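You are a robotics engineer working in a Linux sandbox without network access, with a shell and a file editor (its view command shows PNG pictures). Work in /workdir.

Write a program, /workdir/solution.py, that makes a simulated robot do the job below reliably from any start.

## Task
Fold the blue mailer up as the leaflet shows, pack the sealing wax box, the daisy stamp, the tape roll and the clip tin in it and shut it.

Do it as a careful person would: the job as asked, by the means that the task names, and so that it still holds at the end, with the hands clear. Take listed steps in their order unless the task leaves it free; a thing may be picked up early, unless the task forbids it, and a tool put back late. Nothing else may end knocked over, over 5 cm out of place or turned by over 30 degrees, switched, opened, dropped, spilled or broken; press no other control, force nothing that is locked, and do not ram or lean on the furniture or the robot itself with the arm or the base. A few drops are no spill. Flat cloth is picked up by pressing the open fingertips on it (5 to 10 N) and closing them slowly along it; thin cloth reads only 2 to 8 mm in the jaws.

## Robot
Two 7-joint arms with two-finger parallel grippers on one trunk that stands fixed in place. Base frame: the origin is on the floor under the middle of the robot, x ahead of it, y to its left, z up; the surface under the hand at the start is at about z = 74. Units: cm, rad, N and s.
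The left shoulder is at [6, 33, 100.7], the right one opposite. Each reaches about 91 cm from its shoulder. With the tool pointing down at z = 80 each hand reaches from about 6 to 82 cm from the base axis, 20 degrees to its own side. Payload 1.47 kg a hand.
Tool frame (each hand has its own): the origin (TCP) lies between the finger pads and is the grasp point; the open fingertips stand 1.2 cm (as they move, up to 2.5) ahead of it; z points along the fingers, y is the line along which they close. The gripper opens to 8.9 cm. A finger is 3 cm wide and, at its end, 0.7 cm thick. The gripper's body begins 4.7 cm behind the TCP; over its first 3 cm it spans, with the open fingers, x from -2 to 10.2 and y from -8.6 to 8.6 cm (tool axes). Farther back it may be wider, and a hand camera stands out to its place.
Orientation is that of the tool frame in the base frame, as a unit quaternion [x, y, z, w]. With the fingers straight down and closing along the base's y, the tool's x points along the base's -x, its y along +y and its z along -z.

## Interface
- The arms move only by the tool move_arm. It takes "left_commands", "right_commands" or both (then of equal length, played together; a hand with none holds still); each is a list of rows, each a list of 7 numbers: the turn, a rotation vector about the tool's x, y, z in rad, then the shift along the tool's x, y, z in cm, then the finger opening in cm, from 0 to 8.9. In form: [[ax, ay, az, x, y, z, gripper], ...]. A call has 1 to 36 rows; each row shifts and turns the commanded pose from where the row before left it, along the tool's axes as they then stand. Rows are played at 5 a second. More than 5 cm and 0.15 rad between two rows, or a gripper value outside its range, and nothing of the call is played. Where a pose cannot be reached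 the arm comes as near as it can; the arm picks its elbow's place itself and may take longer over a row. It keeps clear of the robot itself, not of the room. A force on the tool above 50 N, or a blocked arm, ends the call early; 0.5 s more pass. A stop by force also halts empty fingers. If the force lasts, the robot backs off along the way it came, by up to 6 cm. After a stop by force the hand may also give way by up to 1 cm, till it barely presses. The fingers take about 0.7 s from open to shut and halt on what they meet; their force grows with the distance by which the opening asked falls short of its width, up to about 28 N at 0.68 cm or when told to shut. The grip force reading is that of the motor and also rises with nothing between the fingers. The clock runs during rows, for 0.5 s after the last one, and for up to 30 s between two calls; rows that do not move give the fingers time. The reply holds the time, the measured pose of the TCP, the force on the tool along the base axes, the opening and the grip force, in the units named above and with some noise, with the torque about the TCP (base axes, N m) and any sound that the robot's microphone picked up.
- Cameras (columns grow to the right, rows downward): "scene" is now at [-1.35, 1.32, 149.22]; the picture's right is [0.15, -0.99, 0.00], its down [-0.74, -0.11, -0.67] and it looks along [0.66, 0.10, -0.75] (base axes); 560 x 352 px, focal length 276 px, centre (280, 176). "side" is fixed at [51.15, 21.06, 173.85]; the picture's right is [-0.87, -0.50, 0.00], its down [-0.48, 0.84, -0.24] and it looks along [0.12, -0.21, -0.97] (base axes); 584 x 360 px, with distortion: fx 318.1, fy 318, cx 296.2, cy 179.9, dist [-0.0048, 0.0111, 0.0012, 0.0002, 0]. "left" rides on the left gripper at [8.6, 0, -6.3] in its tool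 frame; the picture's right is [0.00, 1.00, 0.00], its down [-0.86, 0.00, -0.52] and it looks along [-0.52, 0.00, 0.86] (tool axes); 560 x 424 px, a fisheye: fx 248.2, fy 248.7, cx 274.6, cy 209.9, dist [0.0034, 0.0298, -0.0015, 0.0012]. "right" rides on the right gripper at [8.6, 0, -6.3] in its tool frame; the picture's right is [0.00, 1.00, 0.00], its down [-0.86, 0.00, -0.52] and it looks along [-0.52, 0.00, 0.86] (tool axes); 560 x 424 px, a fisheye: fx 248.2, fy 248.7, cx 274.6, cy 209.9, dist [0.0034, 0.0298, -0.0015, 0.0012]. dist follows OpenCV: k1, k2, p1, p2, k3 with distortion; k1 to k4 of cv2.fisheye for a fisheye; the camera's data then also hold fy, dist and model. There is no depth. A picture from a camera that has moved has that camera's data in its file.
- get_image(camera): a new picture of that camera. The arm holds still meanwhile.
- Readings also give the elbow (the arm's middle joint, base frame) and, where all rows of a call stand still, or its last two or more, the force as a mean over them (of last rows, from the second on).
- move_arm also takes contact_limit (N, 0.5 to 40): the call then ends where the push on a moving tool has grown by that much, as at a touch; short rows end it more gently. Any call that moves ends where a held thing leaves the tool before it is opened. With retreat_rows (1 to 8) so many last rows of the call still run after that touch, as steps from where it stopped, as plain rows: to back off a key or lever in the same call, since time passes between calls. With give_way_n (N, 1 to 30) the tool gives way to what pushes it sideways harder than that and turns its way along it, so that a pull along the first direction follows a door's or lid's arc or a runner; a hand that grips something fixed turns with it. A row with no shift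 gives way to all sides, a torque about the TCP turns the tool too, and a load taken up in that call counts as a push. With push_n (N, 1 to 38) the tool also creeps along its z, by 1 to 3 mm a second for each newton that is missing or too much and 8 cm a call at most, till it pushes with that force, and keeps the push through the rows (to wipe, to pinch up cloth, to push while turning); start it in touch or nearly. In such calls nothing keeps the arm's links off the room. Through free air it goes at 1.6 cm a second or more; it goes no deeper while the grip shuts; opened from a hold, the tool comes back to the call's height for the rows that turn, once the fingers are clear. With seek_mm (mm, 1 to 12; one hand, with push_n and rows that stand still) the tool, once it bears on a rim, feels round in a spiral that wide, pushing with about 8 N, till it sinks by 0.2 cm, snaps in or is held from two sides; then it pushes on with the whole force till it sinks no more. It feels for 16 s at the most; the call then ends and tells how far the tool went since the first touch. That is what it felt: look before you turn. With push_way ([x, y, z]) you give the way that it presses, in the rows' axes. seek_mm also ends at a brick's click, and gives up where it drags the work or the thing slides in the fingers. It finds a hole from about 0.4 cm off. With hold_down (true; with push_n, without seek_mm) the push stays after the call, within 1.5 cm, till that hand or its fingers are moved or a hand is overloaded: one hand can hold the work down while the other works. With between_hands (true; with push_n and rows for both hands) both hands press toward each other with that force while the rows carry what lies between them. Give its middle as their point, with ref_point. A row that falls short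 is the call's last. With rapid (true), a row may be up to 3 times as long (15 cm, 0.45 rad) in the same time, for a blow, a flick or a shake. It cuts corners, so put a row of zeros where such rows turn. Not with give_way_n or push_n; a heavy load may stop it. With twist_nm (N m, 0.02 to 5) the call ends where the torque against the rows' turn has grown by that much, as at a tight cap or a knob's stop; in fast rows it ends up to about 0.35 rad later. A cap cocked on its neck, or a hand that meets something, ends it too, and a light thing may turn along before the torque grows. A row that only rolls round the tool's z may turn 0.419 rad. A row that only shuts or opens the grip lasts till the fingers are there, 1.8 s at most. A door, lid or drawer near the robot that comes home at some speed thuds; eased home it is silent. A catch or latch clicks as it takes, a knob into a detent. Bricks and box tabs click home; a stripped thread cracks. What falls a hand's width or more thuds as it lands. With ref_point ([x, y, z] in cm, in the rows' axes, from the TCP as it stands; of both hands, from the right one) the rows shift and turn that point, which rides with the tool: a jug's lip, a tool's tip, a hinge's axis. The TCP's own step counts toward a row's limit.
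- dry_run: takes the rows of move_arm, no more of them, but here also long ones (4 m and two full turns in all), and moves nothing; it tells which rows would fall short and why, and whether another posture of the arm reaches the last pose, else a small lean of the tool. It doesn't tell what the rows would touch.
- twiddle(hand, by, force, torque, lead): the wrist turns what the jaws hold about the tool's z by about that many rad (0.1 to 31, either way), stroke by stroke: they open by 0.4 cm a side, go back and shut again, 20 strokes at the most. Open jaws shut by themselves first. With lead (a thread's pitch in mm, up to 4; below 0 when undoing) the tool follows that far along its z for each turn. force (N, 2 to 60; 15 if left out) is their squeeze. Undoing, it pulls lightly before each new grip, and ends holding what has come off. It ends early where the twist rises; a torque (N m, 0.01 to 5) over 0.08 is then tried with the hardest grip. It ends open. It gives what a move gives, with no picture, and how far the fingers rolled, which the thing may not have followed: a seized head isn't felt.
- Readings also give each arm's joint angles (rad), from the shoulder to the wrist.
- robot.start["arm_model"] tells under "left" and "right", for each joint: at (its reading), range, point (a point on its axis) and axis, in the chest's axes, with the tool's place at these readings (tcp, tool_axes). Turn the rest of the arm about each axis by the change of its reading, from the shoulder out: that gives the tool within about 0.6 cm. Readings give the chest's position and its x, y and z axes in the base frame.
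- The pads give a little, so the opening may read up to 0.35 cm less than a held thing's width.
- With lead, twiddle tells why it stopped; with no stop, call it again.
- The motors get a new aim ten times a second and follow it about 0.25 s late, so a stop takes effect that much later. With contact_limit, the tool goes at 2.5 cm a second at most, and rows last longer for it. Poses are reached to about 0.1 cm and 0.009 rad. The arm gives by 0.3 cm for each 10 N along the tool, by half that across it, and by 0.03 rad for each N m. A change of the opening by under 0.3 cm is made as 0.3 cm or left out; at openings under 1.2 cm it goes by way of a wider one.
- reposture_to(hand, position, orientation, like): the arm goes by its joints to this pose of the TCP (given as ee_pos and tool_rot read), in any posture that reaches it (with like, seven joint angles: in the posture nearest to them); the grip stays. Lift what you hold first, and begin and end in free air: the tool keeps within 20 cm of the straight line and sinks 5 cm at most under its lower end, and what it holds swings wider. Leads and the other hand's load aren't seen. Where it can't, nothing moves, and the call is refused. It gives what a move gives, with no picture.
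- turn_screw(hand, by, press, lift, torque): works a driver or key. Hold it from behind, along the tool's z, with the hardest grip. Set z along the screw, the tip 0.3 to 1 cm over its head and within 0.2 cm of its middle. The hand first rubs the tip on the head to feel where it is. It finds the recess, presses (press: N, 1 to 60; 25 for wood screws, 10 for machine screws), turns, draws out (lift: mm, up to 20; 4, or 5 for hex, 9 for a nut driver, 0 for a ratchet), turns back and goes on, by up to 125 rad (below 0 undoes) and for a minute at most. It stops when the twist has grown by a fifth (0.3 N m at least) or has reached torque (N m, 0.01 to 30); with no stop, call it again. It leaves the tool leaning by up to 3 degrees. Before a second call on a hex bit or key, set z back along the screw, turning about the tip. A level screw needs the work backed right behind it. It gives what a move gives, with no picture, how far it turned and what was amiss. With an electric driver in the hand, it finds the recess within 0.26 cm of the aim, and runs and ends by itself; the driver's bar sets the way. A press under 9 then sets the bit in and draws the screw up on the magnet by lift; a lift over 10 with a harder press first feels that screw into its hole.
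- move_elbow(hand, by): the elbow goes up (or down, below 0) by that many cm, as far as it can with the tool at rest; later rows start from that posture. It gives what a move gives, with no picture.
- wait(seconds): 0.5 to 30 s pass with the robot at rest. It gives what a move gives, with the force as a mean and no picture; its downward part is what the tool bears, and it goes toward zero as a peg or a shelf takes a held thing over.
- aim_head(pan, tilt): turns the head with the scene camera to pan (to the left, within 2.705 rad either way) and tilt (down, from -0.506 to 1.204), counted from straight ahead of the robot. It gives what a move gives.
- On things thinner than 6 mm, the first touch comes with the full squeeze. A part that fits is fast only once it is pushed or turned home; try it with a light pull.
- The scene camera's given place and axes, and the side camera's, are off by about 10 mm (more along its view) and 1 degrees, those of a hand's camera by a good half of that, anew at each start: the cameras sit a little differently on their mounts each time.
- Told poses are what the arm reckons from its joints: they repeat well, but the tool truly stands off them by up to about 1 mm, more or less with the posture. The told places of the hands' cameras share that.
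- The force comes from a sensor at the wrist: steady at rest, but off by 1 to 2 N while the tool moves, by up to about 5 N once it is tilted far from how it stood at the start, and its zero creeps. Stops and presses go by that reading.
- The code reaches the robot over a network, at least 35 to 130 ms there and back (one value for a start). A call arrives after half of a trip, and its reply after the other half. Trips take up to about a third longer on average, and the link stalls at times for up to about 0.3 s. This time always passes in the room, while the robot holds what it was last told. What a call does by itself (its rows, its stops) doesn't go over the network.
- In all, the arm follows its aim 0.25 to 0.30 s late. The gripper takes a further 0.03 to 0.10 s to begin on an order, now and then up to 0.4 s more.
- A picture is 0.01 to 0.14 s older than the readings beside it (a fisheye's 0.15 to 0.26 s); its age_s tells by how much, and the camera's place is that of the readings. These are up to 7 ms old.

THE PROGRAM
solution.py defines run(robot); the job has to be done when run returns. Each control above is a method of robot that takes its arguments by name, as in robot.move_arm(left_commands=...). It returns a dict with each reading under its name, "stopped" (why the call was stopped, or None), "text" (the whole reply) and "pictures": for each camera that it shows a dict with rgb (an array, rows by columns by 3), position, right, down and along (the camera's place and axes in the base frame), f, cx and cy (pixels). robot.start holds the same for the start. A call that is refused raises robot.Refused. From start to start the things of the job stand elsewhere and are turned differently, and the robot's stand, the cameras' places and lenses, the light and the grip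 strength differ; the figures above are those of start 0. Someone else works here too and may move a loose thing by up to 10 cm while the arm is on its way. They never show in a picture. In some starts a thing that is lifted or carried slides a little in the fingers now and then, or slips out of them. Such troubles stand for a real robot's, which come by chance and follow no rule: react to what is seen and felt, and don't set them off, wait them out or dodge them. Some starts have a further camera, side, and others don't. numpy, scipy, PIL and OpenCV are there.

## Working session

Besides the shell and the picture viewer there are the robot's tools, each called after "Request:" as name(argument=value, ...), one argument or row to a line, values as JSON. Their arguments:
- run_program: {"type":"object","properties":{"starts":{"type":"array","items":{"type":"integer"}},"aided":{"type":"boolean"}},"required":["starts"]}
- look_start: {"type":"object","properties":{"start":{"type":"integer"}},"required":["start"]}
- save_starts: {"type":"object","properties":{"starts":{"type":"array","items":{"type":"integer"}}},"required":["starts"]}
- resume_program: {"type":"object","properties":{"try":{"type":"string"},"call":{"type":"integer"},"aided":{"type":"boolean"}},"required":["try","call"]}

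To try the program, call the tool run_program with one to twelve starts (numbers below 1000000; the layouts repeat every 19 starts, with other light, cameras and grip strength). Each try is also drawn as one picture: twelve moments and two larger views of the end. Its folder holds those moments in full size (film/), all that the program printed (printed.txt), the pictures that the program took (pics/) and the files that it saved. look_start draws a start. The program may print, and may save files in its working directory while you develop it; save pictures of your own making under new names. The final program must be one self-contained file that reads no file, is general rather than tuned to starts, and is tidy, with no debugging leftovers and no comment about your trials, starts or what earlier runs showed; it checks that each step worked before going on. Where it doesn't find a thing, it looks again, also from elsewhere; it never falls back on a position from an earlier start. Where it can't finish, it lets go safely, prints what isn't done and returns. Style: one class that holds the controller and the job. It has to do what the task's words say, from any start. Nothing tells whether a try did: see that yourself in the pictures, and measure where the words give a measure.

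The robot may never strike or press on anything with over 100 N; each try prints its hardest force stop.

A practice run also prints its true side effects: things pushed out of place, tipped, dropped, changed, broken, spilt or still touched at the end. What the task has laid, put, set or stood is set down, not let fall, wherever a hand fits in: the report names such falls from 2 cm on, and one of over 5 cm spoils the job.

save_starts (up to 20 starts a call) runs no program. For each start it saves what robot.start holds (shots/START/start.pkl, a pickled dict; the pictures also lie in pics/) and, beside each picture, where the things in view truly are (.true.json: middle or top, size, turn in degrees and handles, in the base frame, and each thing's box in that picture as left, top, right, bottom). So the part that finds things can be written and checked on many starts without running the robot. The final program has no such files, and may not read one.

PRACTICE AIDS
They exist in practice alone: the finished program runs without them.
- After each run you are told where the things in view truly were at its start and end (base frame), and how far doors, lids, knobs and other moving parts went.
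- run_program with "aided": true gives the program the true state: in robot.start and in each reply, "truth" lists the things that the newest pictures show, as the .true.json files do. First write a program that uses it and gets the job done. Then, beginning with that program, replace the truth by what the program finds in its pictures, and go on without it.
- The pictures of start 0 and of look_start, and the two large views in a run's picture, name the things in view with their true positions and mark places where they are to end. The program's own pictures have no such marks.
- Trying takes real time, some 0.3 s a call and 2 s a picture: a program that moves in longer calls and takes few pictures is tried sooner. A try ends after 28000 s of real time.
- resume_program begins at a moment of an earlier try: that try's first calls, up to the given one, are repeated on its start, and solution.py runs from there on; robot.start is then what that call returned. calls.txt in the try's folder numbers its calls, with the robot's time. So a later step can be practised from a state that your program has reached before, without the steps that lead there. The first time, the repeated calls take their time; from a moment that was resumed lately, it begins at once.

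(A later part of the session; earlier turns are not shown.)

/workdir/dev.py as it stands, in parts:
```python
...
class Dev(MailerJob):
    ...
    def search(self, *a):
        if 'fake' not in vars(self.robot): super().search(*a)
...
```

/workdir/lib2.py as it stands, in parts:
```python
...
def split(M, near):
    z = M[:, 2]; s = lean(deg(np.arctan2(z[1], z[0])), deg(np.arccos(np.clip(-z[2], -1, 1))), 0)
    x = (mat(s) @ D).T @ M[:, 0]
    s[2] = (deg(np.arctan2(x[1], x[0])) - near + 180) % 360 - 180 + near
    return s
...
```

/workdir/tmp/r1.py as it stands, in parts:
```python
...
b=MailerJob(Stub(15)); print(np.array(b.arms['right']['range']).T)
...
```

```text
truly, at the end (base frame, cm): blue mailer middle [56.8, 15.1, 74.1], turned -89.0 degrees; sealing wax box middle [57.4, 10.5, 75.2], turned -177.0 degrees; blue mailer inside top [57.2, 15.1, 74.2], turned -89.0 degrees; daisy stamp middle [54.6, 14.7, 75.3], turned 1.0 degrees; tape roll middle [54.7, 19.5, 75.2], turned 75.0 degrees; clip tin middle [59.4, 17.4, 75.2], turned 94.0 degrees; blue mailer right wall top middle [57.0, 6.2, 79.8], turned to 88.4 degrees (shut 90.0, open 0.0); blue mailer left wall top middle [56.7, 23.9, 79.8], turned to 88.0 degrees (shut 90.0, open 0.0); blue mailer right front ear middle [53.8, 6.2, 76.8], turned to 89.5 degrees (shut 90.0, open 0.0); blue mailer right lid wing middle [56.9, 7.0, 77.5], turned to 94.0 degrees (shut 90.0, open 0.0); blue mailer left lid wing middle [56.6, 23.1, 77.5], turned to 95.4 degrees (shut 90.0, open 0.0); blue mailer left front ear middle [53.5, 23.9, 76.8], turned to 89.5 degrees (shut 90.0, open 0.0); blue mailer right outer wall middle [57.0, 6.0, 77.0], turned to 89.6 degrees (shut 90.0, open 0.0); blue mailer left outer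 wall middle [56.6, 24.2, 77.0], turned to 89.6 degrees (shut 90.0, open 0.0); blue mailer right inner wall middle [57.0, 6.4, 77.0], turned to 91.7 degrees (shut 90.0, open 0.0); blue mailer left inner wall middle [56.7, 23.7, 77.0], turned to 92.0 degrees (shut 90.0, open 0.0)
truly, parts that move: blue mailer front wall turns from 90 (shut) to 0 (open) degrees: 0 at the start, 0 to 158.4 on the way, 89.5 at the end; blue mailer left front ear turns from 90 (shut) to 0 (open) degrees: -0 at the start, -62.1 to 162.5 on the way, 89.5 at the end; blue mailer right front ear turns from 90 (shut) to 0 (open) degrees: -0 at the start, -62.1 to 161.2 on the way, 89.5 at the end; blue mailer left outer wall turns from 90 (shut) to 0 (open) degrees: -0 at the start, -0 to 90.4 on the way, 89.6 at the end; blue mailer right outer wall turns from 90 (shut) to 0 (open) degrees: -0 at the start, -0 to 90.4 on the way, 89.6 at the end; blue mailer left wall top turns from 90 (shut) to 0 (open) degrees: 0 at the start, 0 to 102.8 on the way, 88 at the end; blue mailer right wall top turns from 90 (shut) to 0 (open) degrees: 0 at the start, 0 to 102.6 on the way, 88.4 at the end; blue mailer left inner wall turns from 90 (shut) to 0 (open) degrees: 0 at the start, 0 to 104.2 on the way, 92 at the end
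The mailer is folded, packed and shut.

start 155: the program ran to its end; ended at 717 s after 359 calls; force stops 0; side effects: none; picture: runs/075_start155/film.png
truly, at the start (base frame, cm): blue mailer middle [63.6, 20.4, 74.1], turned -81.0 degrees; sealing wax box middle [72.8, -9.3, 75.4], turned -4.0 degrees; blue mailer inside top [64.0, 20.5, 74.2], turned -81.0 degrees; daisy stamp middle [62.4, -17.4, 75.5], turned -97.0 degrees; tape roll middle [62.3, -9.4, 75.4], turned -90.0 degrees; clip tin middle [73.4, -17.3, 75.4], turned -75.0 degrees; blue mailer front wall middle [55.2, 19.1, 74.1], turned to 0.0 degrees (shut 90.0, open 0.0); blue mailer right front ear middle [57.1, 8.0, 74.1], turned to -0.0 degrees (shut 90.0, open 0.0); blue mailer left front ear middle [53.6, 30.3, 74.1], turned to -0.0 degrees (shut 90.0, open 0.0); gift tray middle [68.4, -13.4, 74.6], turned -90.0 degrees; blue mailer right outer wall middle [65.4, 8.6, 74.1], turned to -0.0 degrees (shut 90.0, open 0.0); blue mailer left outer wall middle [61.7, 32.2, 74.1], turned to -0.0 degrees (shut 90.0, open 0.0); blue mailer right wall top middle [65.9, 5.5, 74.1], turned to 0.0 degrees (shut 90.0, open 0.0); blue mailer left wall top middle [61.3, 35.3, 74.1], turned to 0.0 degrees (shut 90.0, open 0.0); blue mailer right inner wall middle [66.3, 2.6, 74.1], turned to 0.0 degrees (shut 90.0, open 0.0); blue mailer left inner wall middle [60.8, 38.3, 74.1], turned to 0.0 degrees (shut 90.0, open 0.0)
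truly, at the end (base frame, cm): blue mailer middle [56.9, 15.2, 74.1], turned -90.0 degrees; sealing wax box middle [58.1, 10.6, 75.2], turned 0.0 degrees; blue mailer inside top [57.3, 15.2, 74.2], turned -90.0 degrees; daisy stamp middle [54.8, 14.7, 75.3], turned 1.0 degrees; tape roll middle [54.5, 19.3, 75.2], turned -90.0 degrees; clip tin middle [59.7, 17.6, 75.2], turned -75.0 degrees; blue mailer left wall top middle [56.9, 24.1, 79.8], turned to 88.0 degrees (shut 90.0, open 0.0); blue mailer right wall top middle [56.8, 6.3, 79.8], turned to 88.0 degrees (shut 90.0, open 0.0); blue mailer left lid wing middle [56.9, 23.3, 77.5], turned to 94.1 degrees (shut 90.0, open 0.0); blue mailer left front ear middle [53.8, 24.1, 76.8], turned to 89.5 degrees (shut 90.0, open 0.0); blue mailer right lid wing middle [56.8, 7.1, 77.5], turned to 95.4 degrees (shut 90.0, open 0.0); blue mailer right front ear middle [53.6, 6.4, 76.8], turned to 89.5 degrees (shut 90.0, open 0.0); blue mailer left outer wall middle [56.9, 24.3, 77.0], turned to 89.6 degrees (shut 90.0, open 0.0); blue mailer right outer wall middle [56.8, 6.1, 77.0], turned to 89.6 degrees (shut 90.0, open 0.0); blue mailer left inner wall middle [56.9, 23.8, 77.0], turned to 92.0 degrees (shut 90.0, open 0.0); blue mailer right inner wall middle [56.8, 6.6, 77.0], turned to 92.1 degrees (shut 90.0, open 0.0)
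truly, parts that move: blue mailer front wall turns from 90 (shut) to 0 (open) degrees: 0 at the start, 0 to 160.9 on the way, 89.5 at the end; blue mailer right front ear turns from 90 (shut) to 0 (open) degrees: -0 at the start, -71.3 to 161.1 on the way, 89.5 at the end; blue mailer left front ear turns from 90 (shut) to 0 (open) degrees: -0 at the start, -71.3 to 165.6 on the way, 89.5 at the end; blue mailer right outer wall turns from 90 (shut) to 0 (open) degrees: -0 at the start, -0 to 90.4 on the way, 89.6 at the end; blue mailer left outer wall turns from 90 (shut) to 0 (open) degrees: -0 at the start, -0 to 90.4 on the way, 89.6 at the end; blue mailer right wall top turns from 90 (shut) to 0 (open) degrees: 0 at the start, 0 to 102.7 on the way, 88 at the end; blue mailer left wall top turns from 90 (shut) to 0 (open) degrees: 0 at the start, 0 to 102.4 on the way, 88 at the end; blue mailer right inner wall turns from 90 (shut) to 0 (open) degrees: 0 at the start, 0 to 106.1 on the way, 92.1 at the end
The mailer is folded, packed and shut.

start 156: the program ran to its end; ended at 746 s after 374 calls; force stops 0; side effects: none; picture: runs/075_start156/film.png
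truly, at the start (base frame, cm): blue mailer middle [61.0, 26.5, 74.1], turned -57.0 degrees; sealing wax box middle [68.3, -19.7, 75.4], turned -92.0 degrees; blue mailer inside top [61.3, 26.7, 74.2], turned -57.0 degrees; daisy stamp middle [59.9, -9.5, 75.5], turned 175.0 degrees; tape roll middle [67.9, -9.2, 75.4], turned -178.0 degrees; clip tin middle [60.3, -20.5, 75.4], turned -163.0 degrees; blue mailer front wall middle [53.9, 21.9, 74.1], turned to 0.0 degrees (shut 90.0, open 0.0); blue mailer left front ear middle [47.9, 31.5, 74.1], turned to -0.0 degrees (shut 90.0, open 0.0); blue mailer right front ear middle [60.0, 12.5, 74.1], turned to -0.0 degrees (shut 90.0, open 0.0); blue mailer left outer wall middle [54.5, 36.5, 74.1], turned to -0.0 degrees (shut 90.0, open 0.0); blue mailer left wall top middle [52.9, 39.1, 74.1], turned to 0.0 degrees (shut 90.0, open 0.0); blue mailer right outer wall middle [67.4, 16.4, 74.1], turned to -0.0 degrees (shut 90.0, open 0.0); blue mailer left inner wall middle [51.2, 41.7, 74.1], turned to 0.0 degrees (shut 90.0, open 0.0); blue mailer right wall top middle [69.0, 13.8, 74.1], turned to 0.0 degrees (shut 90.0, open 0.0); blue mailer back wall middle [68.1, 31.0, 74.1], turned to -0.0 degrees (shut 90.0, open 0.0); blue mailer left back ear middle [61.9, 40.4, 74.1], turned to 0.0 degrees (shut 90.0, open 0.0)
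truly, at the end (base frame, cm): blue mailer middle [56.7, 14.8, 74.1], turned -90.0 degrees; sealing wax box middle [57.0, 10.2, 75.2], turned 0.0 degrees; blue mailer inside top [57.1, 14.8, 74.2], turned -90.0 degrees; daisy stamp middle [54.7, 14.3, 75.3], turned -179.0 degrees; tape roll middle [54.7, 19.0, 75.2], turned 179.0 degrees; clip tin middle [59.2, 17.0, 75.2], turned -164.0 degrees; blue mailer right wall top middle [56.7, 5.9, 79.8], turned to 88.9 degrees (shut 90.0, open 0.0); blue mailer left wall top middle [56.8, 23.7, 79.8], turned to 88.1 degrees (shut 90.0, open 0.0); blue mailer right lid wing middle [56.6, 6.8, 77.5], turned to 95.1 degrees (shut 90.0, open 0.0); blue mailer left lid wing middle [56.8, 22.9, 77.5], turned to 94.0 degrees (shut 90.0, open 0.0); blue mailer right front ear middle [53.5, 6.0, 76.8], turned to 89.5 degrees (shut 90.0, open 0.0); blue mailer left front ear middle [53.7, 23.7, 76.8], turned to 89.5 degrees (shut 90.0, open 0.0); blue mailer right outer wall middle [56.7, 5.7, 77.0], turned to 89.5 degrees (shut 90.0, open 0.0); blue mailer left outer wall middle [56.8, 23.9, 77.0], turned to 89.6 degrees (shut 90.0, open 0.0); blue mailer right inner wall middle [56.7, 6.2, 77.0], turned to 90.8 degrees (shut 90.0, open 0.0); blue mailer left inner wall middle [56.8, 23.4, 77.0], turned to 92.0 degrees (shut 90.0, open 0.0)
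truly, parts that move: blue mailer front wall turns from 90 (shut) to 0 (open) degrees: 0 at the start, 0 to 159.2 on the way, 89.5 at the end; blue mailer left front ear turns from 90 (shut) to 0 (open) degrees: -0 at the start, -64.9 to 168.4 on the way, 89.5 at the end; blue mailer right front ear turns from 90 (shut) to 0 (open) degrees: -0 at the start, -64.9 to 161.5 on the way, 89.5 at the end; blue mailer left outer wall turns from 90 (shut) to 0 (open) degrees: -0 at the start, -0 to 90.4 on the way, 89.6 at the end; blue mailer left wall top turns from 90 (shut) to 0 (open) degrees: 0 at the start, 0 to 102.7 on the way, 88.1 at the end; blue mailer right outer wall turns from 90 (shut) to 0 (open) degrees: -0 at the start, -0 to 90.4 on the way, 89.5 at the end; blue mailer left inner wall turns from 90 (shut) to 0 (open) degrees: 0 at the start, 0 to 105.7 on the way, 92 at the end; blue mailer right wall top turns from 90 (shut) to 0 (open) degrees: 0 at the start, 0 to 102.5 on the way, 88.9 at the end
The mailer is folded, packed and shut.

start 157: the program ran to its end; ended at 717 s after 350 calls; force stops 0; side effects: none; picture: runs/075_start157/film.png
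truly, at the start (base frame, cm): blue mailer middle [62.6, 28.7, 74.1], turned -87.0 degrees; sealing wax box middle [65.2, -7.4, 75.4], turned 79.0 degrees; blue mailer inside top [63.0, 28.7, 74.2], turned -87.0 degrees; daisy stamp middle [71.8, -18.8, 75.5], turned -14.0 degrees; tape roll middle [63.9, -17.8, 75.4], turned -7.0 degrees; clip tin middle [73.2, -7.9, 75.4], turned 8.0 degrees; blue mailer front wall middle [54.2, 28.3, 74.1], turned to -0.0 degrees (shut 90.0, open 0.0); blue mailer right front ear middle [54.9, 17.0, 74.1], turned to -0.0 degrees (shut 90.0, open 0.0); gift tray middle [68.6, -12.4, 74.6], turned -7.0 degrees; blue mailer left front ear middle [53.8, 39.6, 74.1], turned to -0.0 degrees (shut 90.0, open 0.0); blue mailer right outer wall middle [63.2, 16.8, 74.1], turned to -0.0 degrees (shut 90.0, open 0.0); blue mailer right wall top middle [63.4, 13.7, 74.1], turned to 0.0 degrees (shut 90.0, open 0.0); blue mailer right inner wall middle [63.5, 10.7, 74.1], turned to 0.0 degrees (shut 90.0, open 0.0); blue mailer left outer wall middle [62.0, 40.6, 74.1], turned to -0.0 degrees (shut 90.0, open 0.0); blue mailer left wall top middle [61.9, 43.7, 74.1], turned to 0.0 degrees (shut 90.0, open 0.0); blue mailer right back ear middle [71.5, 17.8, 74.1], turned to 0.0 degrees (shut 90.0, open 0.0)
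truly, at the end (base frame, cm): blue mailer middle [62.1, 14.8, 74.1], turned -90.0 degrees; sealing wax box middle [62.2, 10.5, 75.2], turned 0.0 degrees; blue mailer inside top [62.5, 14.8, 74.2], turned -90.0 degrees; daisy stamp middle [60.1, 14.5, 75.3], turned 1.0 degrees; tape roll middle [60.0, 19.1, 75.2], turned -5.0 degrees; clip tin middle [64.9, 17.1, 75.2], turned 8.0 degrees; blue mailer right wall top middle [62.1, 5.9, 79.8], turned to 89.4 degrees (shut 90.0, open 0.0); blue mailer left wall top middle [62.1, 23.7, 79.8], turned to 93.0 degrees (shut 90.0, open 0.0); blue mailer right front ear middle [58.9, 6.0, 76.8], turned to 89.5 degrees (shut 90.0, open 0.0); blue mailer left front ear middle [58.9, 23.7, 76.8], turned to 89.5 degrees (shut 90.0, open 0.0); blue mailer right lid wing middle [62.0, 6.8, 77.5], turned to 95.3 degrees (shut 90.0, open 0.0); blue mailer left lid wing middle [62.0, 22.9, 77.5], turned to 93.9 degrees (shut 90.0, open 0.0); blue mailer right outer wall middle [62.1, 5.7, 77.0], turned to 89.6 degrees (shut 90.0, open 0.0); blue mailer left outer wall middle [62.1, 23.9, 77.0], turned to 89.6 degrees (shut 90.0, open 0.0); blue mailer right inner wall middle [62.1, 6.2, 77.0], turned to 90.7 degrees (shut 90.0, open 0.0); blue mailer left inner wall middle [62.1, 23.5, 77.0], turned to 87.1 degrees (shut 90.0, open 0.0)
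truly, parts that move: blue mailer front wall turns from 90 (shut) to 0 (open) degrees: -0 at the start, -0 to 159 on the way, 89.4 at the end; blue mailer right front ear turns from 90 (shut) to 0 (open) degrees: -0 at the start, -64.4 to 165.4 on the way, 89.5 at the end; blue mailer left front ear turns from 90 (shut) to 0 (open) degrees: -0 at the start, -64.4 to 165.6 on the way, 89.5 at the end; blue mailer right outer wall turns from 90 (shut) to 0 (open) degrees: -0 at the start, -0 to 90.5 on the way, 89.6 at the end; blue mailer right wall top turns from 90 (shut) to 0 (open) degrees: 0 at the start, 0 to 102.5 on the way, 89.4 at the end; blue mailer right inner wall turns from 90 (shut) to 0 (open) degrees: 0 at the start, 0 to 105 on the way, 90.7 at the end; blue mailer left outer wall turns from 90 (shut) to 0 (open) degrees: -0 at the start, -0 to 90.4 on the way, 89.6 at the end; blue mailer left wall top turns from 90 (shut) to 0 (open) degrees: 0 at the start, 0 to 102.9 on the way, 93 at the end
The mailer is folded, packed and shut.

start 158: the program ran to its end; ended at 742 s after 361 calls; force stops 0; side effects: none; picture: runs/075_start158/film.png
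truly, at the start (base frame, cm): blue mailer middle [58.5, 24.5, 74.1], turned -72.0 degrees; sealing wax box middle [59.5, -13.0, 75.4], turned 86.0 degrees; blue mailer inside top [58.9, 24.6, 74.2], turned -72.0 degrees; daisy stamp middle [67.5, -23.5, 75.5], turned -7.0 degrees; tape roll middle [59.5, -23.5, 75.4], turned 0.0 degrees; clip tin middle [67.5, -12.5, 75.4], turned 15.0 degrees; blue mailer front wall middle [50.5, 21.9, 74.1], turned to 0.0 degrees (shut 90.0, open 0.0); gift tray middle [63.5, -17.5, 74.6], turned 0.0 degrees; blue mailer left front ear middle [47.1, 32.7, 74.1], turned to -0.0 degrees (shut 90.0, open 0.0); blue mailer right front ear middle [54.0, 11.2, 74.1], turned to -0.0 degrees (shut 90.0, open 0.0); blue mailer left outer wall middle [54.8, 35.9, 74.1], turned to -0.0 degrees (shut 90.0, open 0.0); blue mailer left wall top middle [53.9, 38.8, 74.1], turned to 0.0 degrees (shut 90.0, open 0.0); blue mailer left inner wall middle [53.0, 41.7, 74.1], turned to 0.0 degrees (shut 90.0, open 0.0); blue mailer right outer wall middle [62.1, 13.1, 74.1], turned to -0.0 degrees (shut 90.0, open 0.0); blue mailer right wall top middle [63.1, 10.2, 74.1], turned to 0.0 degrees (shut 90.0, open 0.0); blue mailer right inner wall middle [64.0, 7.3, 74.1], turned to 0.0 degrees (shut 90.0, open 0.0)
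truly, at the end (base frame, cm): blue mailer middle [56.9, 13.9, 74.1], turned -90.0 degrees; sealing wax box middle [57.5, 9.4, 75.2], turned 1.0 degrees; blue mailer inside top [57.3, 13.9, 74.2], turned -90.0 degrees; daisy stamp middle [54.7, 13.3, 75.3], turned 1.0 degrees; tape roll middle [54.6, 18.0, 75.2], turned 0.0 degrees; clip tin middle [59.6, 16.2, 75.2], turned 15.0 degrees; blue mailer left wall top middle [56.8, 22.8, 79.8], turned to 88.3 degrees (shut 90.0, open 0.0); blue mailer right wall top middle [56.9, 5.0, 79.8], turned to 88.5 degrees (shut 90.0, open 0.0); blue mailer left lid wing middle [56.8, 22.0, 77.5], turned to 94.2 degrees (shut 90.0, open 0.0); blue mailer left front ear middle [53.7, 22.8, 76.8], turned to 89.5 degrees (shut 90.0, open 0.0); blue mailer right lid wing middle [56.8, 5.8, 77.5], turned to 94.2 degrees (shut 90.0, open 0.0); blue mailer right front ear middle [53.7, 5.0, 76.8], turned to 89.5 degrees (shut 90.0, open 0.0); blue mailer left outer wall middle [56.8, 23.0, 77.0], turned to 89.6 degrees (shut 90.0, open 0.0); blue mailer right outer wall middle [56.9, 4.8, 77.0], turned to 89.6 degrees (shut 90.0, open 0.0); blue mailer left inner wall middle [56.8, 22.5, 77.0], turned to 91.7 degrees (shut 90.0, open 0.0); blue mailer right inner wall middle [56.9, 5.3, 77.0], turned to 91.6 degrees (shut 90.0, open 0.0)
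truly, parts that move: blue mailer front wall turns from 90 (shut) to 0 (open) degrees: 0 at the start, 0 to 159.7 on the way, 89.5 at the end; blue mailer left front ear turns from 90 (shut) to 0 (open) degrees: -0 at the start, -66.7 to 168 on the way, 89.5 at the end; blue mailer right front ear turns from 90 (shut) to 0 (open) degrees: -0 at the start, -66.7 to 160.7 on the way, 89.5 at the end; blue mailer left outer wall turns from 90 (shut) to 0 (open) degrees: -0 at the start, -0 to 90.4 on the way, 89.6 at the end; blue mailer left wall top turns from 90 (shut) to 0 (open) degrees: 0 at the start, 0 to 102.6 on the way, 88.3 at the end; blue mailer left inner wall turns from 90 (shut) to 0 (open) degrees: 0 at the start, -0.1 to 97.2 on the way, 91.7 at the end; blue mailer right outer wall turns from 90 (shut) to 0 (open) degrees: -0 at the start, -0 to 90.4 on the way, 89.6 at the end; blue mailer right wall top turns from 90 (shut) to 0 (open) degrees: 0 at the start, 0 to 102.6 on the way, 88.5 at the end
The mailer is folded, packed and shut.

start 160: the program ran to its end; ended at 694 s after 360 calls; force stops 0; side effects: none; picture: runs/075_start160/film.png
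truly, at the start (base frame, cm): blue mailer middle [61.8, 27.6, 74.1], turned -95.0 degrees; sealing wax box middle [71.7, -6.7, 75.4], turned 1.0 degrees; blue mailer inside top [62.2, 27.5, 74.2], turned -95.0 degrees; daisy stamp middle [61.8, -15.5, 75.5], turned -92.0 degrees; tape roll middle [61.2, -7.5, 75.4], turned -85.0 degrees; clip tin middle [72.8, -14.6, 75.4], turned -70.0 degrees; gift tray middle [67.5, -11.0, 74.6], turned -85.0 degrees; blue mailer right front ear middle [52.6, 17.0, 74.1], turned to -0.0 degrees (shut 90.0, open 0.0); blue mailer front wall middle [53.4, 28.2, 74.1], turned to -0.0 degrees (shut 90.0, open 0.0); blue mailer right inner wall middle [60.3, 9.6, 74.1], turned to 0.0 degrees (shut 90.0, open 0.0); blue mailer right outer wall middle [60.8, 15.7, 74.1], turned to -0.0 degrees (shut 90.0, open 0.0); blue mailer right wall top middle [60.6, 12.6, 74.1], turned to 0.0 degrees (shut 90.0, open 0.0); blue mailer left front ear middle [54.4, 39.5, 74.1], turned to -0.0 degrees (shut 90.0, open 0.0); blue mailer right back ear middle [69.1, 15.6, 74.1], turned to 0.0 degrees (shut 90.0, open 0.0); blue mailer left outer wall middle [62.7, 39.5, 74.1], turned to -0.0 degrees (shut 90.0, open 0.0); blue mailer back wall middle [70.2, 26.9, 74.1], turned to -0.0 degrees (shut 90.0, open 0.0)
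truly, at the end (base frame, cm): blue mailer middle [62.1, 16.3, 74.1], turned -90.0 degrees; sealing wax box middle [62.5, 11.4, 75.2], turned 5.0 degrees; blue mailer inside top [62.5, 16.3, 74.2], turned -90.0 degrees; daisy stamp middle [59.9, 15.6, 75.3], turned 1.0 degrees; tape roll middle [59.6, 20.5, 75.2], turned -79.0 degrees; clip tin middle [64.4, 18.6, 75.2], turned -70.0 degrees; blue mailer left wall top middle [62.1, 25.2, 79.8], turned to 88.1 degrees (shut 90.0, open 0.0); blue mailer right wall top middle [62.2, 7.4, 79.8], turned to 87.9 degrees (shut 90.0, open 0.0); blue mailer left front ear middle [58.9, 25.1, 76.8], turned to 89.5 degrees (shut 90.0, open 0.0); blue mailer right front ear middle [59.0, 7.4, 76.8], turned to 89.5 degrees (shut 90.0, open 0.0); blue mailer left lid wing middle [62.0, 24.3, 77.5], turned to 95.3 degrees (shut 90.0, open 0.0); blue mailer right lid wing middle [62.1, 8.2, 77.5], turned to 94.4 degrees (shut 90.0, open 0.0); blue mailer left outer wall middle [62.1, 25.4, 77.0], turned to 89.6 degrees (shut 90.0, open 0.0); blue mailer right outer wall middle [62.2, 7.2, 77.0], turned to 89.6 degrees (shut 90.0, open 0.0); blue mailer left inner wall middle [62.1, 24.9, 77.0], turned to 91.9 degrees (shut 90.0, open 0.0); blue mailer right inner wall middle [62.2, 7.6, 77.0], turned to 92.2 degrees (shut 90.0, open 0.0)
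truly, parts that move: blue mailer right front ear turns from 90 (shut) to 0 (open) degrees: -0 at the start, -65.5 to 160.2 on the way, 89.5 at the end; blue mailer front wall turns from 90 (shut) to 0 (open) degrees: -0 at the start, -0 to 159.5 on the way, 89.5 at the end; blue mailer right inner wall turns from 90 (shut) to 0 (open) degrees: 0 at the start, 0 to 100 on the way, 92.2 at the end; blue mailer right outer wall turns from 90 (shut) to 0 (open) degrees: -0 at the start, -0 to 90.4 on the way, 89.6 at the end; blue mailer right wall top turns from 90 (shut) to 0 (open) degrees: 0 at the start, 0 to 102.8 on the way, 87.9 at the end; blue mailer left front ear turns from 90 (shut) to 0 (open) degrees: -0 at the start, -65.5 to 159.6 on the way, 89.5 at the end; blue mailer right back ear turns from 90 (shut) to 0 (open) degrees: 0 at the start, -51.7 to 155.6 on the way, 89.5 at the end; blue mailer left outer wall turns from 90 (shut) to 0 (open) degrees: -0 at the start, -0 to 90.4 on the way, 89.6 at the end
The mailer is folded, packed and shut.

start 167: the program ran to its end; ended at 720 s after 364 calls; force stops 0; side effects: none; picture: runs/075_start167/film.png
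truly, at the start (base frame, cm): blue mailer middle [62.1, 28.7, 74.1], turned -80.0 degrees; sealing wax box middle [77.6, -8.6, 75.4], turned -24.0 degrees; blue mailer inside top [62.5, 28.8, 74.2], turned -80.0 degrees; daisy stamp middle [64.9, -12.5, 75.5], turned -117.0 degrees; tape roll middle [67.7, -5.0, 75.4], turned -110.0 degrees; clip tin middle [75.3, -16.3, 75.4], turned -95.0 degrees; blue mailer front wall middle [53.8, 27.2, 74.1], turned to 0.0 degrees (shut 90.0, open 0.0); blue mailer left front ear middle [51.9, 38.4, 74.1], turned to -0.0 degrees (shut 90.0, open 0.0); blue mailer right front ear middle [56.0, 16.1, 74.1], turned to -0.0 degrees (shut 90.0, open 0.0); blue mailer left outer wall middle [59.9, 40.5, 74.1], turned to -0.0 degrees (shut 90.0, open 0.0); blue mailer right outer wall middle [64.3, 17.0, 74.1], turned to -0.0 degrees (shut 90.0, open 0.0); blue mailer left wall top middle [59.4, 43.5, 74.1], turned to 0.0 degrees (shut 90.0, open 0.0); blue mailer right wall top middle [64.8, 14.0, 74.1], turned to 0.0 degrees (shut 90.0, open 0.0); blue mailer left inner wall middle [58.8, 46.5, 74.1], turned to 0.0 degrees (shut 90.0, open 0.0); blue mailer right inner wall middle [65.4, 11.0, 74.1], turned to 0.0 degrees (shut 90.0, open 0.0); blue mailer back wall middle [70.4, 30.3, 74.1], turned to -0.0 degrees (shut 90.0, open 0.0)
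truly, at the end (base frame, cm): blue mailer middle [62.0, 16.6, 74.1], turned -88.0 degrees; sealing wax box middle [62.2, 11.9, 75.2], turned 3.0 degrees; blue mailer inside top [62.4, 16.6, 74.2], turned -88.0 degrees; daisy stamp middle [59.9, 15.7, 75.3], turned 4.0 degrees; tape roll middle [59.4, 20.8, 75.2], turned -106.0 degrees; clip tin middle [64.5, 19.1, 75.2], turned -94.0 degrees; blue mailer left wall top middle [61.7, 25.5, 79.8], turned to 89.4 degrees (shut 90.0, open 0.0); blue mailer right wall top middle [62.2, 7.7, 79.8], turned to 88.9 degrees (shut 90.0, open 0.0); blue mailer left front ear middle [58.6, 25.4, 76.8], turned to 89.5 degrees (shut 90.0, open 0.0); blue mailer right front ear middle [59.1, 7.7, 76.8], turned to 89.5 degrees (shut 90.0, open 0.0); blue mailer left lid wing middle [61.7, 24.7, 77.5], turned to 94.6 degrees (shut 90.0, open 0.0); blue mailer left outer wall middle [61.7, 25.7, 77.0], turned to 89.5 degrees (shut 90.0, open 0.0); blue mailer right lid wing middle [62.1, 8.6, 77.5], turned to 95.4 degrees (shut 90.0, open 0.0); blue mailer right outer wall middle [62.2, 7.5, 77.0], turned to 89.6 degrees (shut 90.0, open 0.0); blue mailer left inner wall middle [61.8, 25.2, 77.0], turned to 90.0 degrees (shut 90.0, open 0.0); blue mailer right inner wall middle [62.2, 8.0, 77.0], turned to 91.2 degrees (shut 90.0, open 0.0)
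truly, parts that move: blue mailer front wall turns from 90 (shut) to 0 (open) degrees: 0 at the start, 0 to 156.4 on the way, 89.4 at the end; blue mailer left front ear turns from 90 (shut) to 0 (open) degrees: -0 at the start, -54.7 to 161.1 on the way, 89.5 at the end; blue mailer right front ear turns from 90 (shut) to 0 (open) degrees: -0 at the start, -54.7 to 162.7 on the way, 89.5 at the end; blue mailer left outer wall turns from 90 (shut) to 0 (open) degrees: -0 at the start, -0 to 90.4 on the way, 89.5 at the end; blue mailer right outer wall turns from 90 (shut) to 0 (open) degrees: -0 at the start, -0 to 90.4 on the way, 89.6 at the end; blue mailer left wall top turns from 90 (shut) to 0 (open) degrees: 0 at the start, 0 to 103.2 on the way, 89.4 at the end; blue mailer right wall top turns from 90 (shut) to 0 (open) degrees: 0 at the start, 0 to 102.8 on the way, 88.9 at the end; blue mailer left inner wall turns from 90 (shut) to 0 (open) degrees: 0 at the start, 0 to 101.5 on the way, 90 at the end
The mailer is folded, packed and shut.
```

View /workdir/runs/075_start167/film.png

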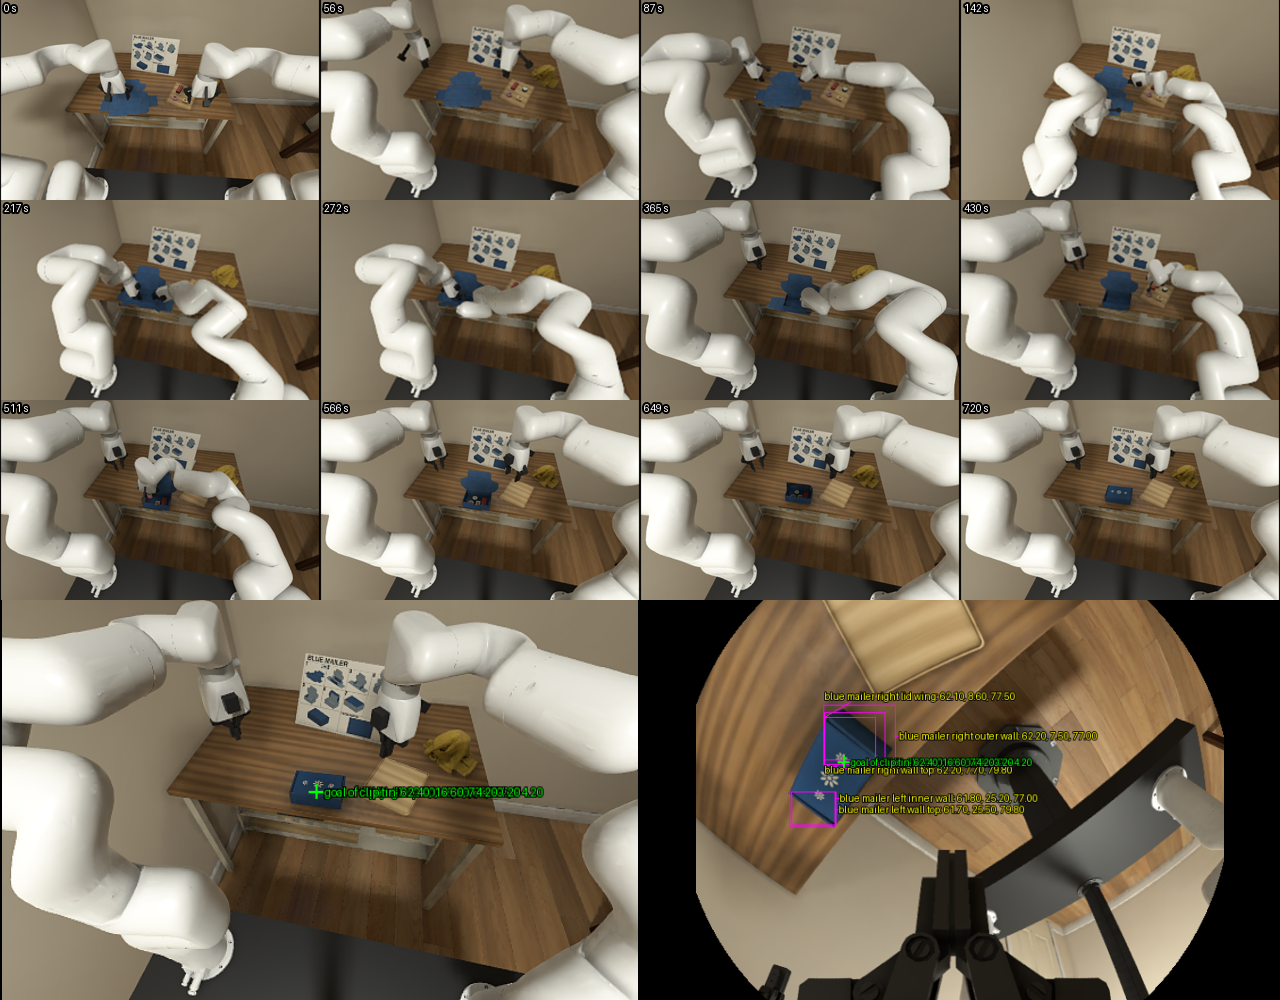

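```bash
cd /workdir && ls runs/075_start157 runs/075_start157/film && ls runs/075_start157/pics | tail -8 && for d in runs/075*; do echo $d $(grep -c . $d/calls.txt) $(grep -ci 'thud' $d/calls.txt); done; head -5 runs/075_start157/calls.txt | cut -c1-250
```

```text
runs/075_start157:
calls.txt
film
film.png
pics
printed.txt
solution.py

runs/075_start157/film:
00_0s.png
01_51s.png
02_81s.png
03_144s.png
04_209s.png
05_305s.png
06_354s.png
07_442s.png
08_509s.png
09_560s.png
10_642s.png
11_717s.png
369_right.json
369_right.png
385_scene.json
385_scene.png
386_left.json
386_left.png
387_right.json
387_right.png
runs/075_start149 347 0
runs/075_start150 372 0
runs/075_start151 361 0
runs/075_start152 360 0
runs/075_start153 369 0
runs/075_start154 369 0
runs/075_start155 359 0
runs/075_start156 374 0
runs/075_start157 350 0
runs/075_start158 361 0
runs/075_start160 360 0
runs/075_start167 364 0
1 1.5 s move_arm
2 2.7 s aim_head
3 3.8 s wait
4 4.0 s get_image
5 9.0 s reposture_to
```

```bash
cd /workdir && cat > tile_end.py <<'E'
import sys,glob,json,re,cv2,numpy as np
tiles=[]
for d in sorted(glob.glob(f'runs/{sys.argv[1]}_start*')):
    row=[]
    for cam in ('left','right'):
        f=sorted(glob.glob(f'{d}/pics/*_{cam}.png'),key=lambda p:int(re.search(r'(\d+)_'+cam,p)[1]))[-1]
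        im=cv2.imread(f); b=im.astype(float)
        m=((b[...,0]-b[...,2])>0.15*(b[...,0]+b[...,2])+4).astype(np.uint8)
        m=cv2.morphologyEx(m,cv2.MORPH_OPEN,np.ones((7,7)))
        n,l,st,c=cv2.connectedComponentsWithStats(m)
        k=1+np.argmax(st[1:,4]); x,y=c[k].astype(int)
        p=cv2.copyMakeBorder(im,90,90,90,90,cv2.BORDER_CONSTANT)[y:y+180,x:x+180]
        p=cv2.resize(p,(270,270),interpolation=cv2.INTER_CUBIC)
        p=np.clip(255*(p/255.)**0.7,0,255).astype(np.uint8)
        cv2.putText(p,d.split('start')[1]+' '+cam,(4,16),0,0.55,(0,255,255),2)
        row.append(p)
    tiles.append(np.hstack(row))
while len(tiles)%3: tiles.append(np.zeros_like(tiles[0]))
cv2.imwrite(f'end_{sys.argv[1]}.png',np.vstack([np.hstack(tiles[i:i+3]) for i in range(0,len(tiles),3)]))
E
python tile_end.py 075
```

```text
(no output)
```

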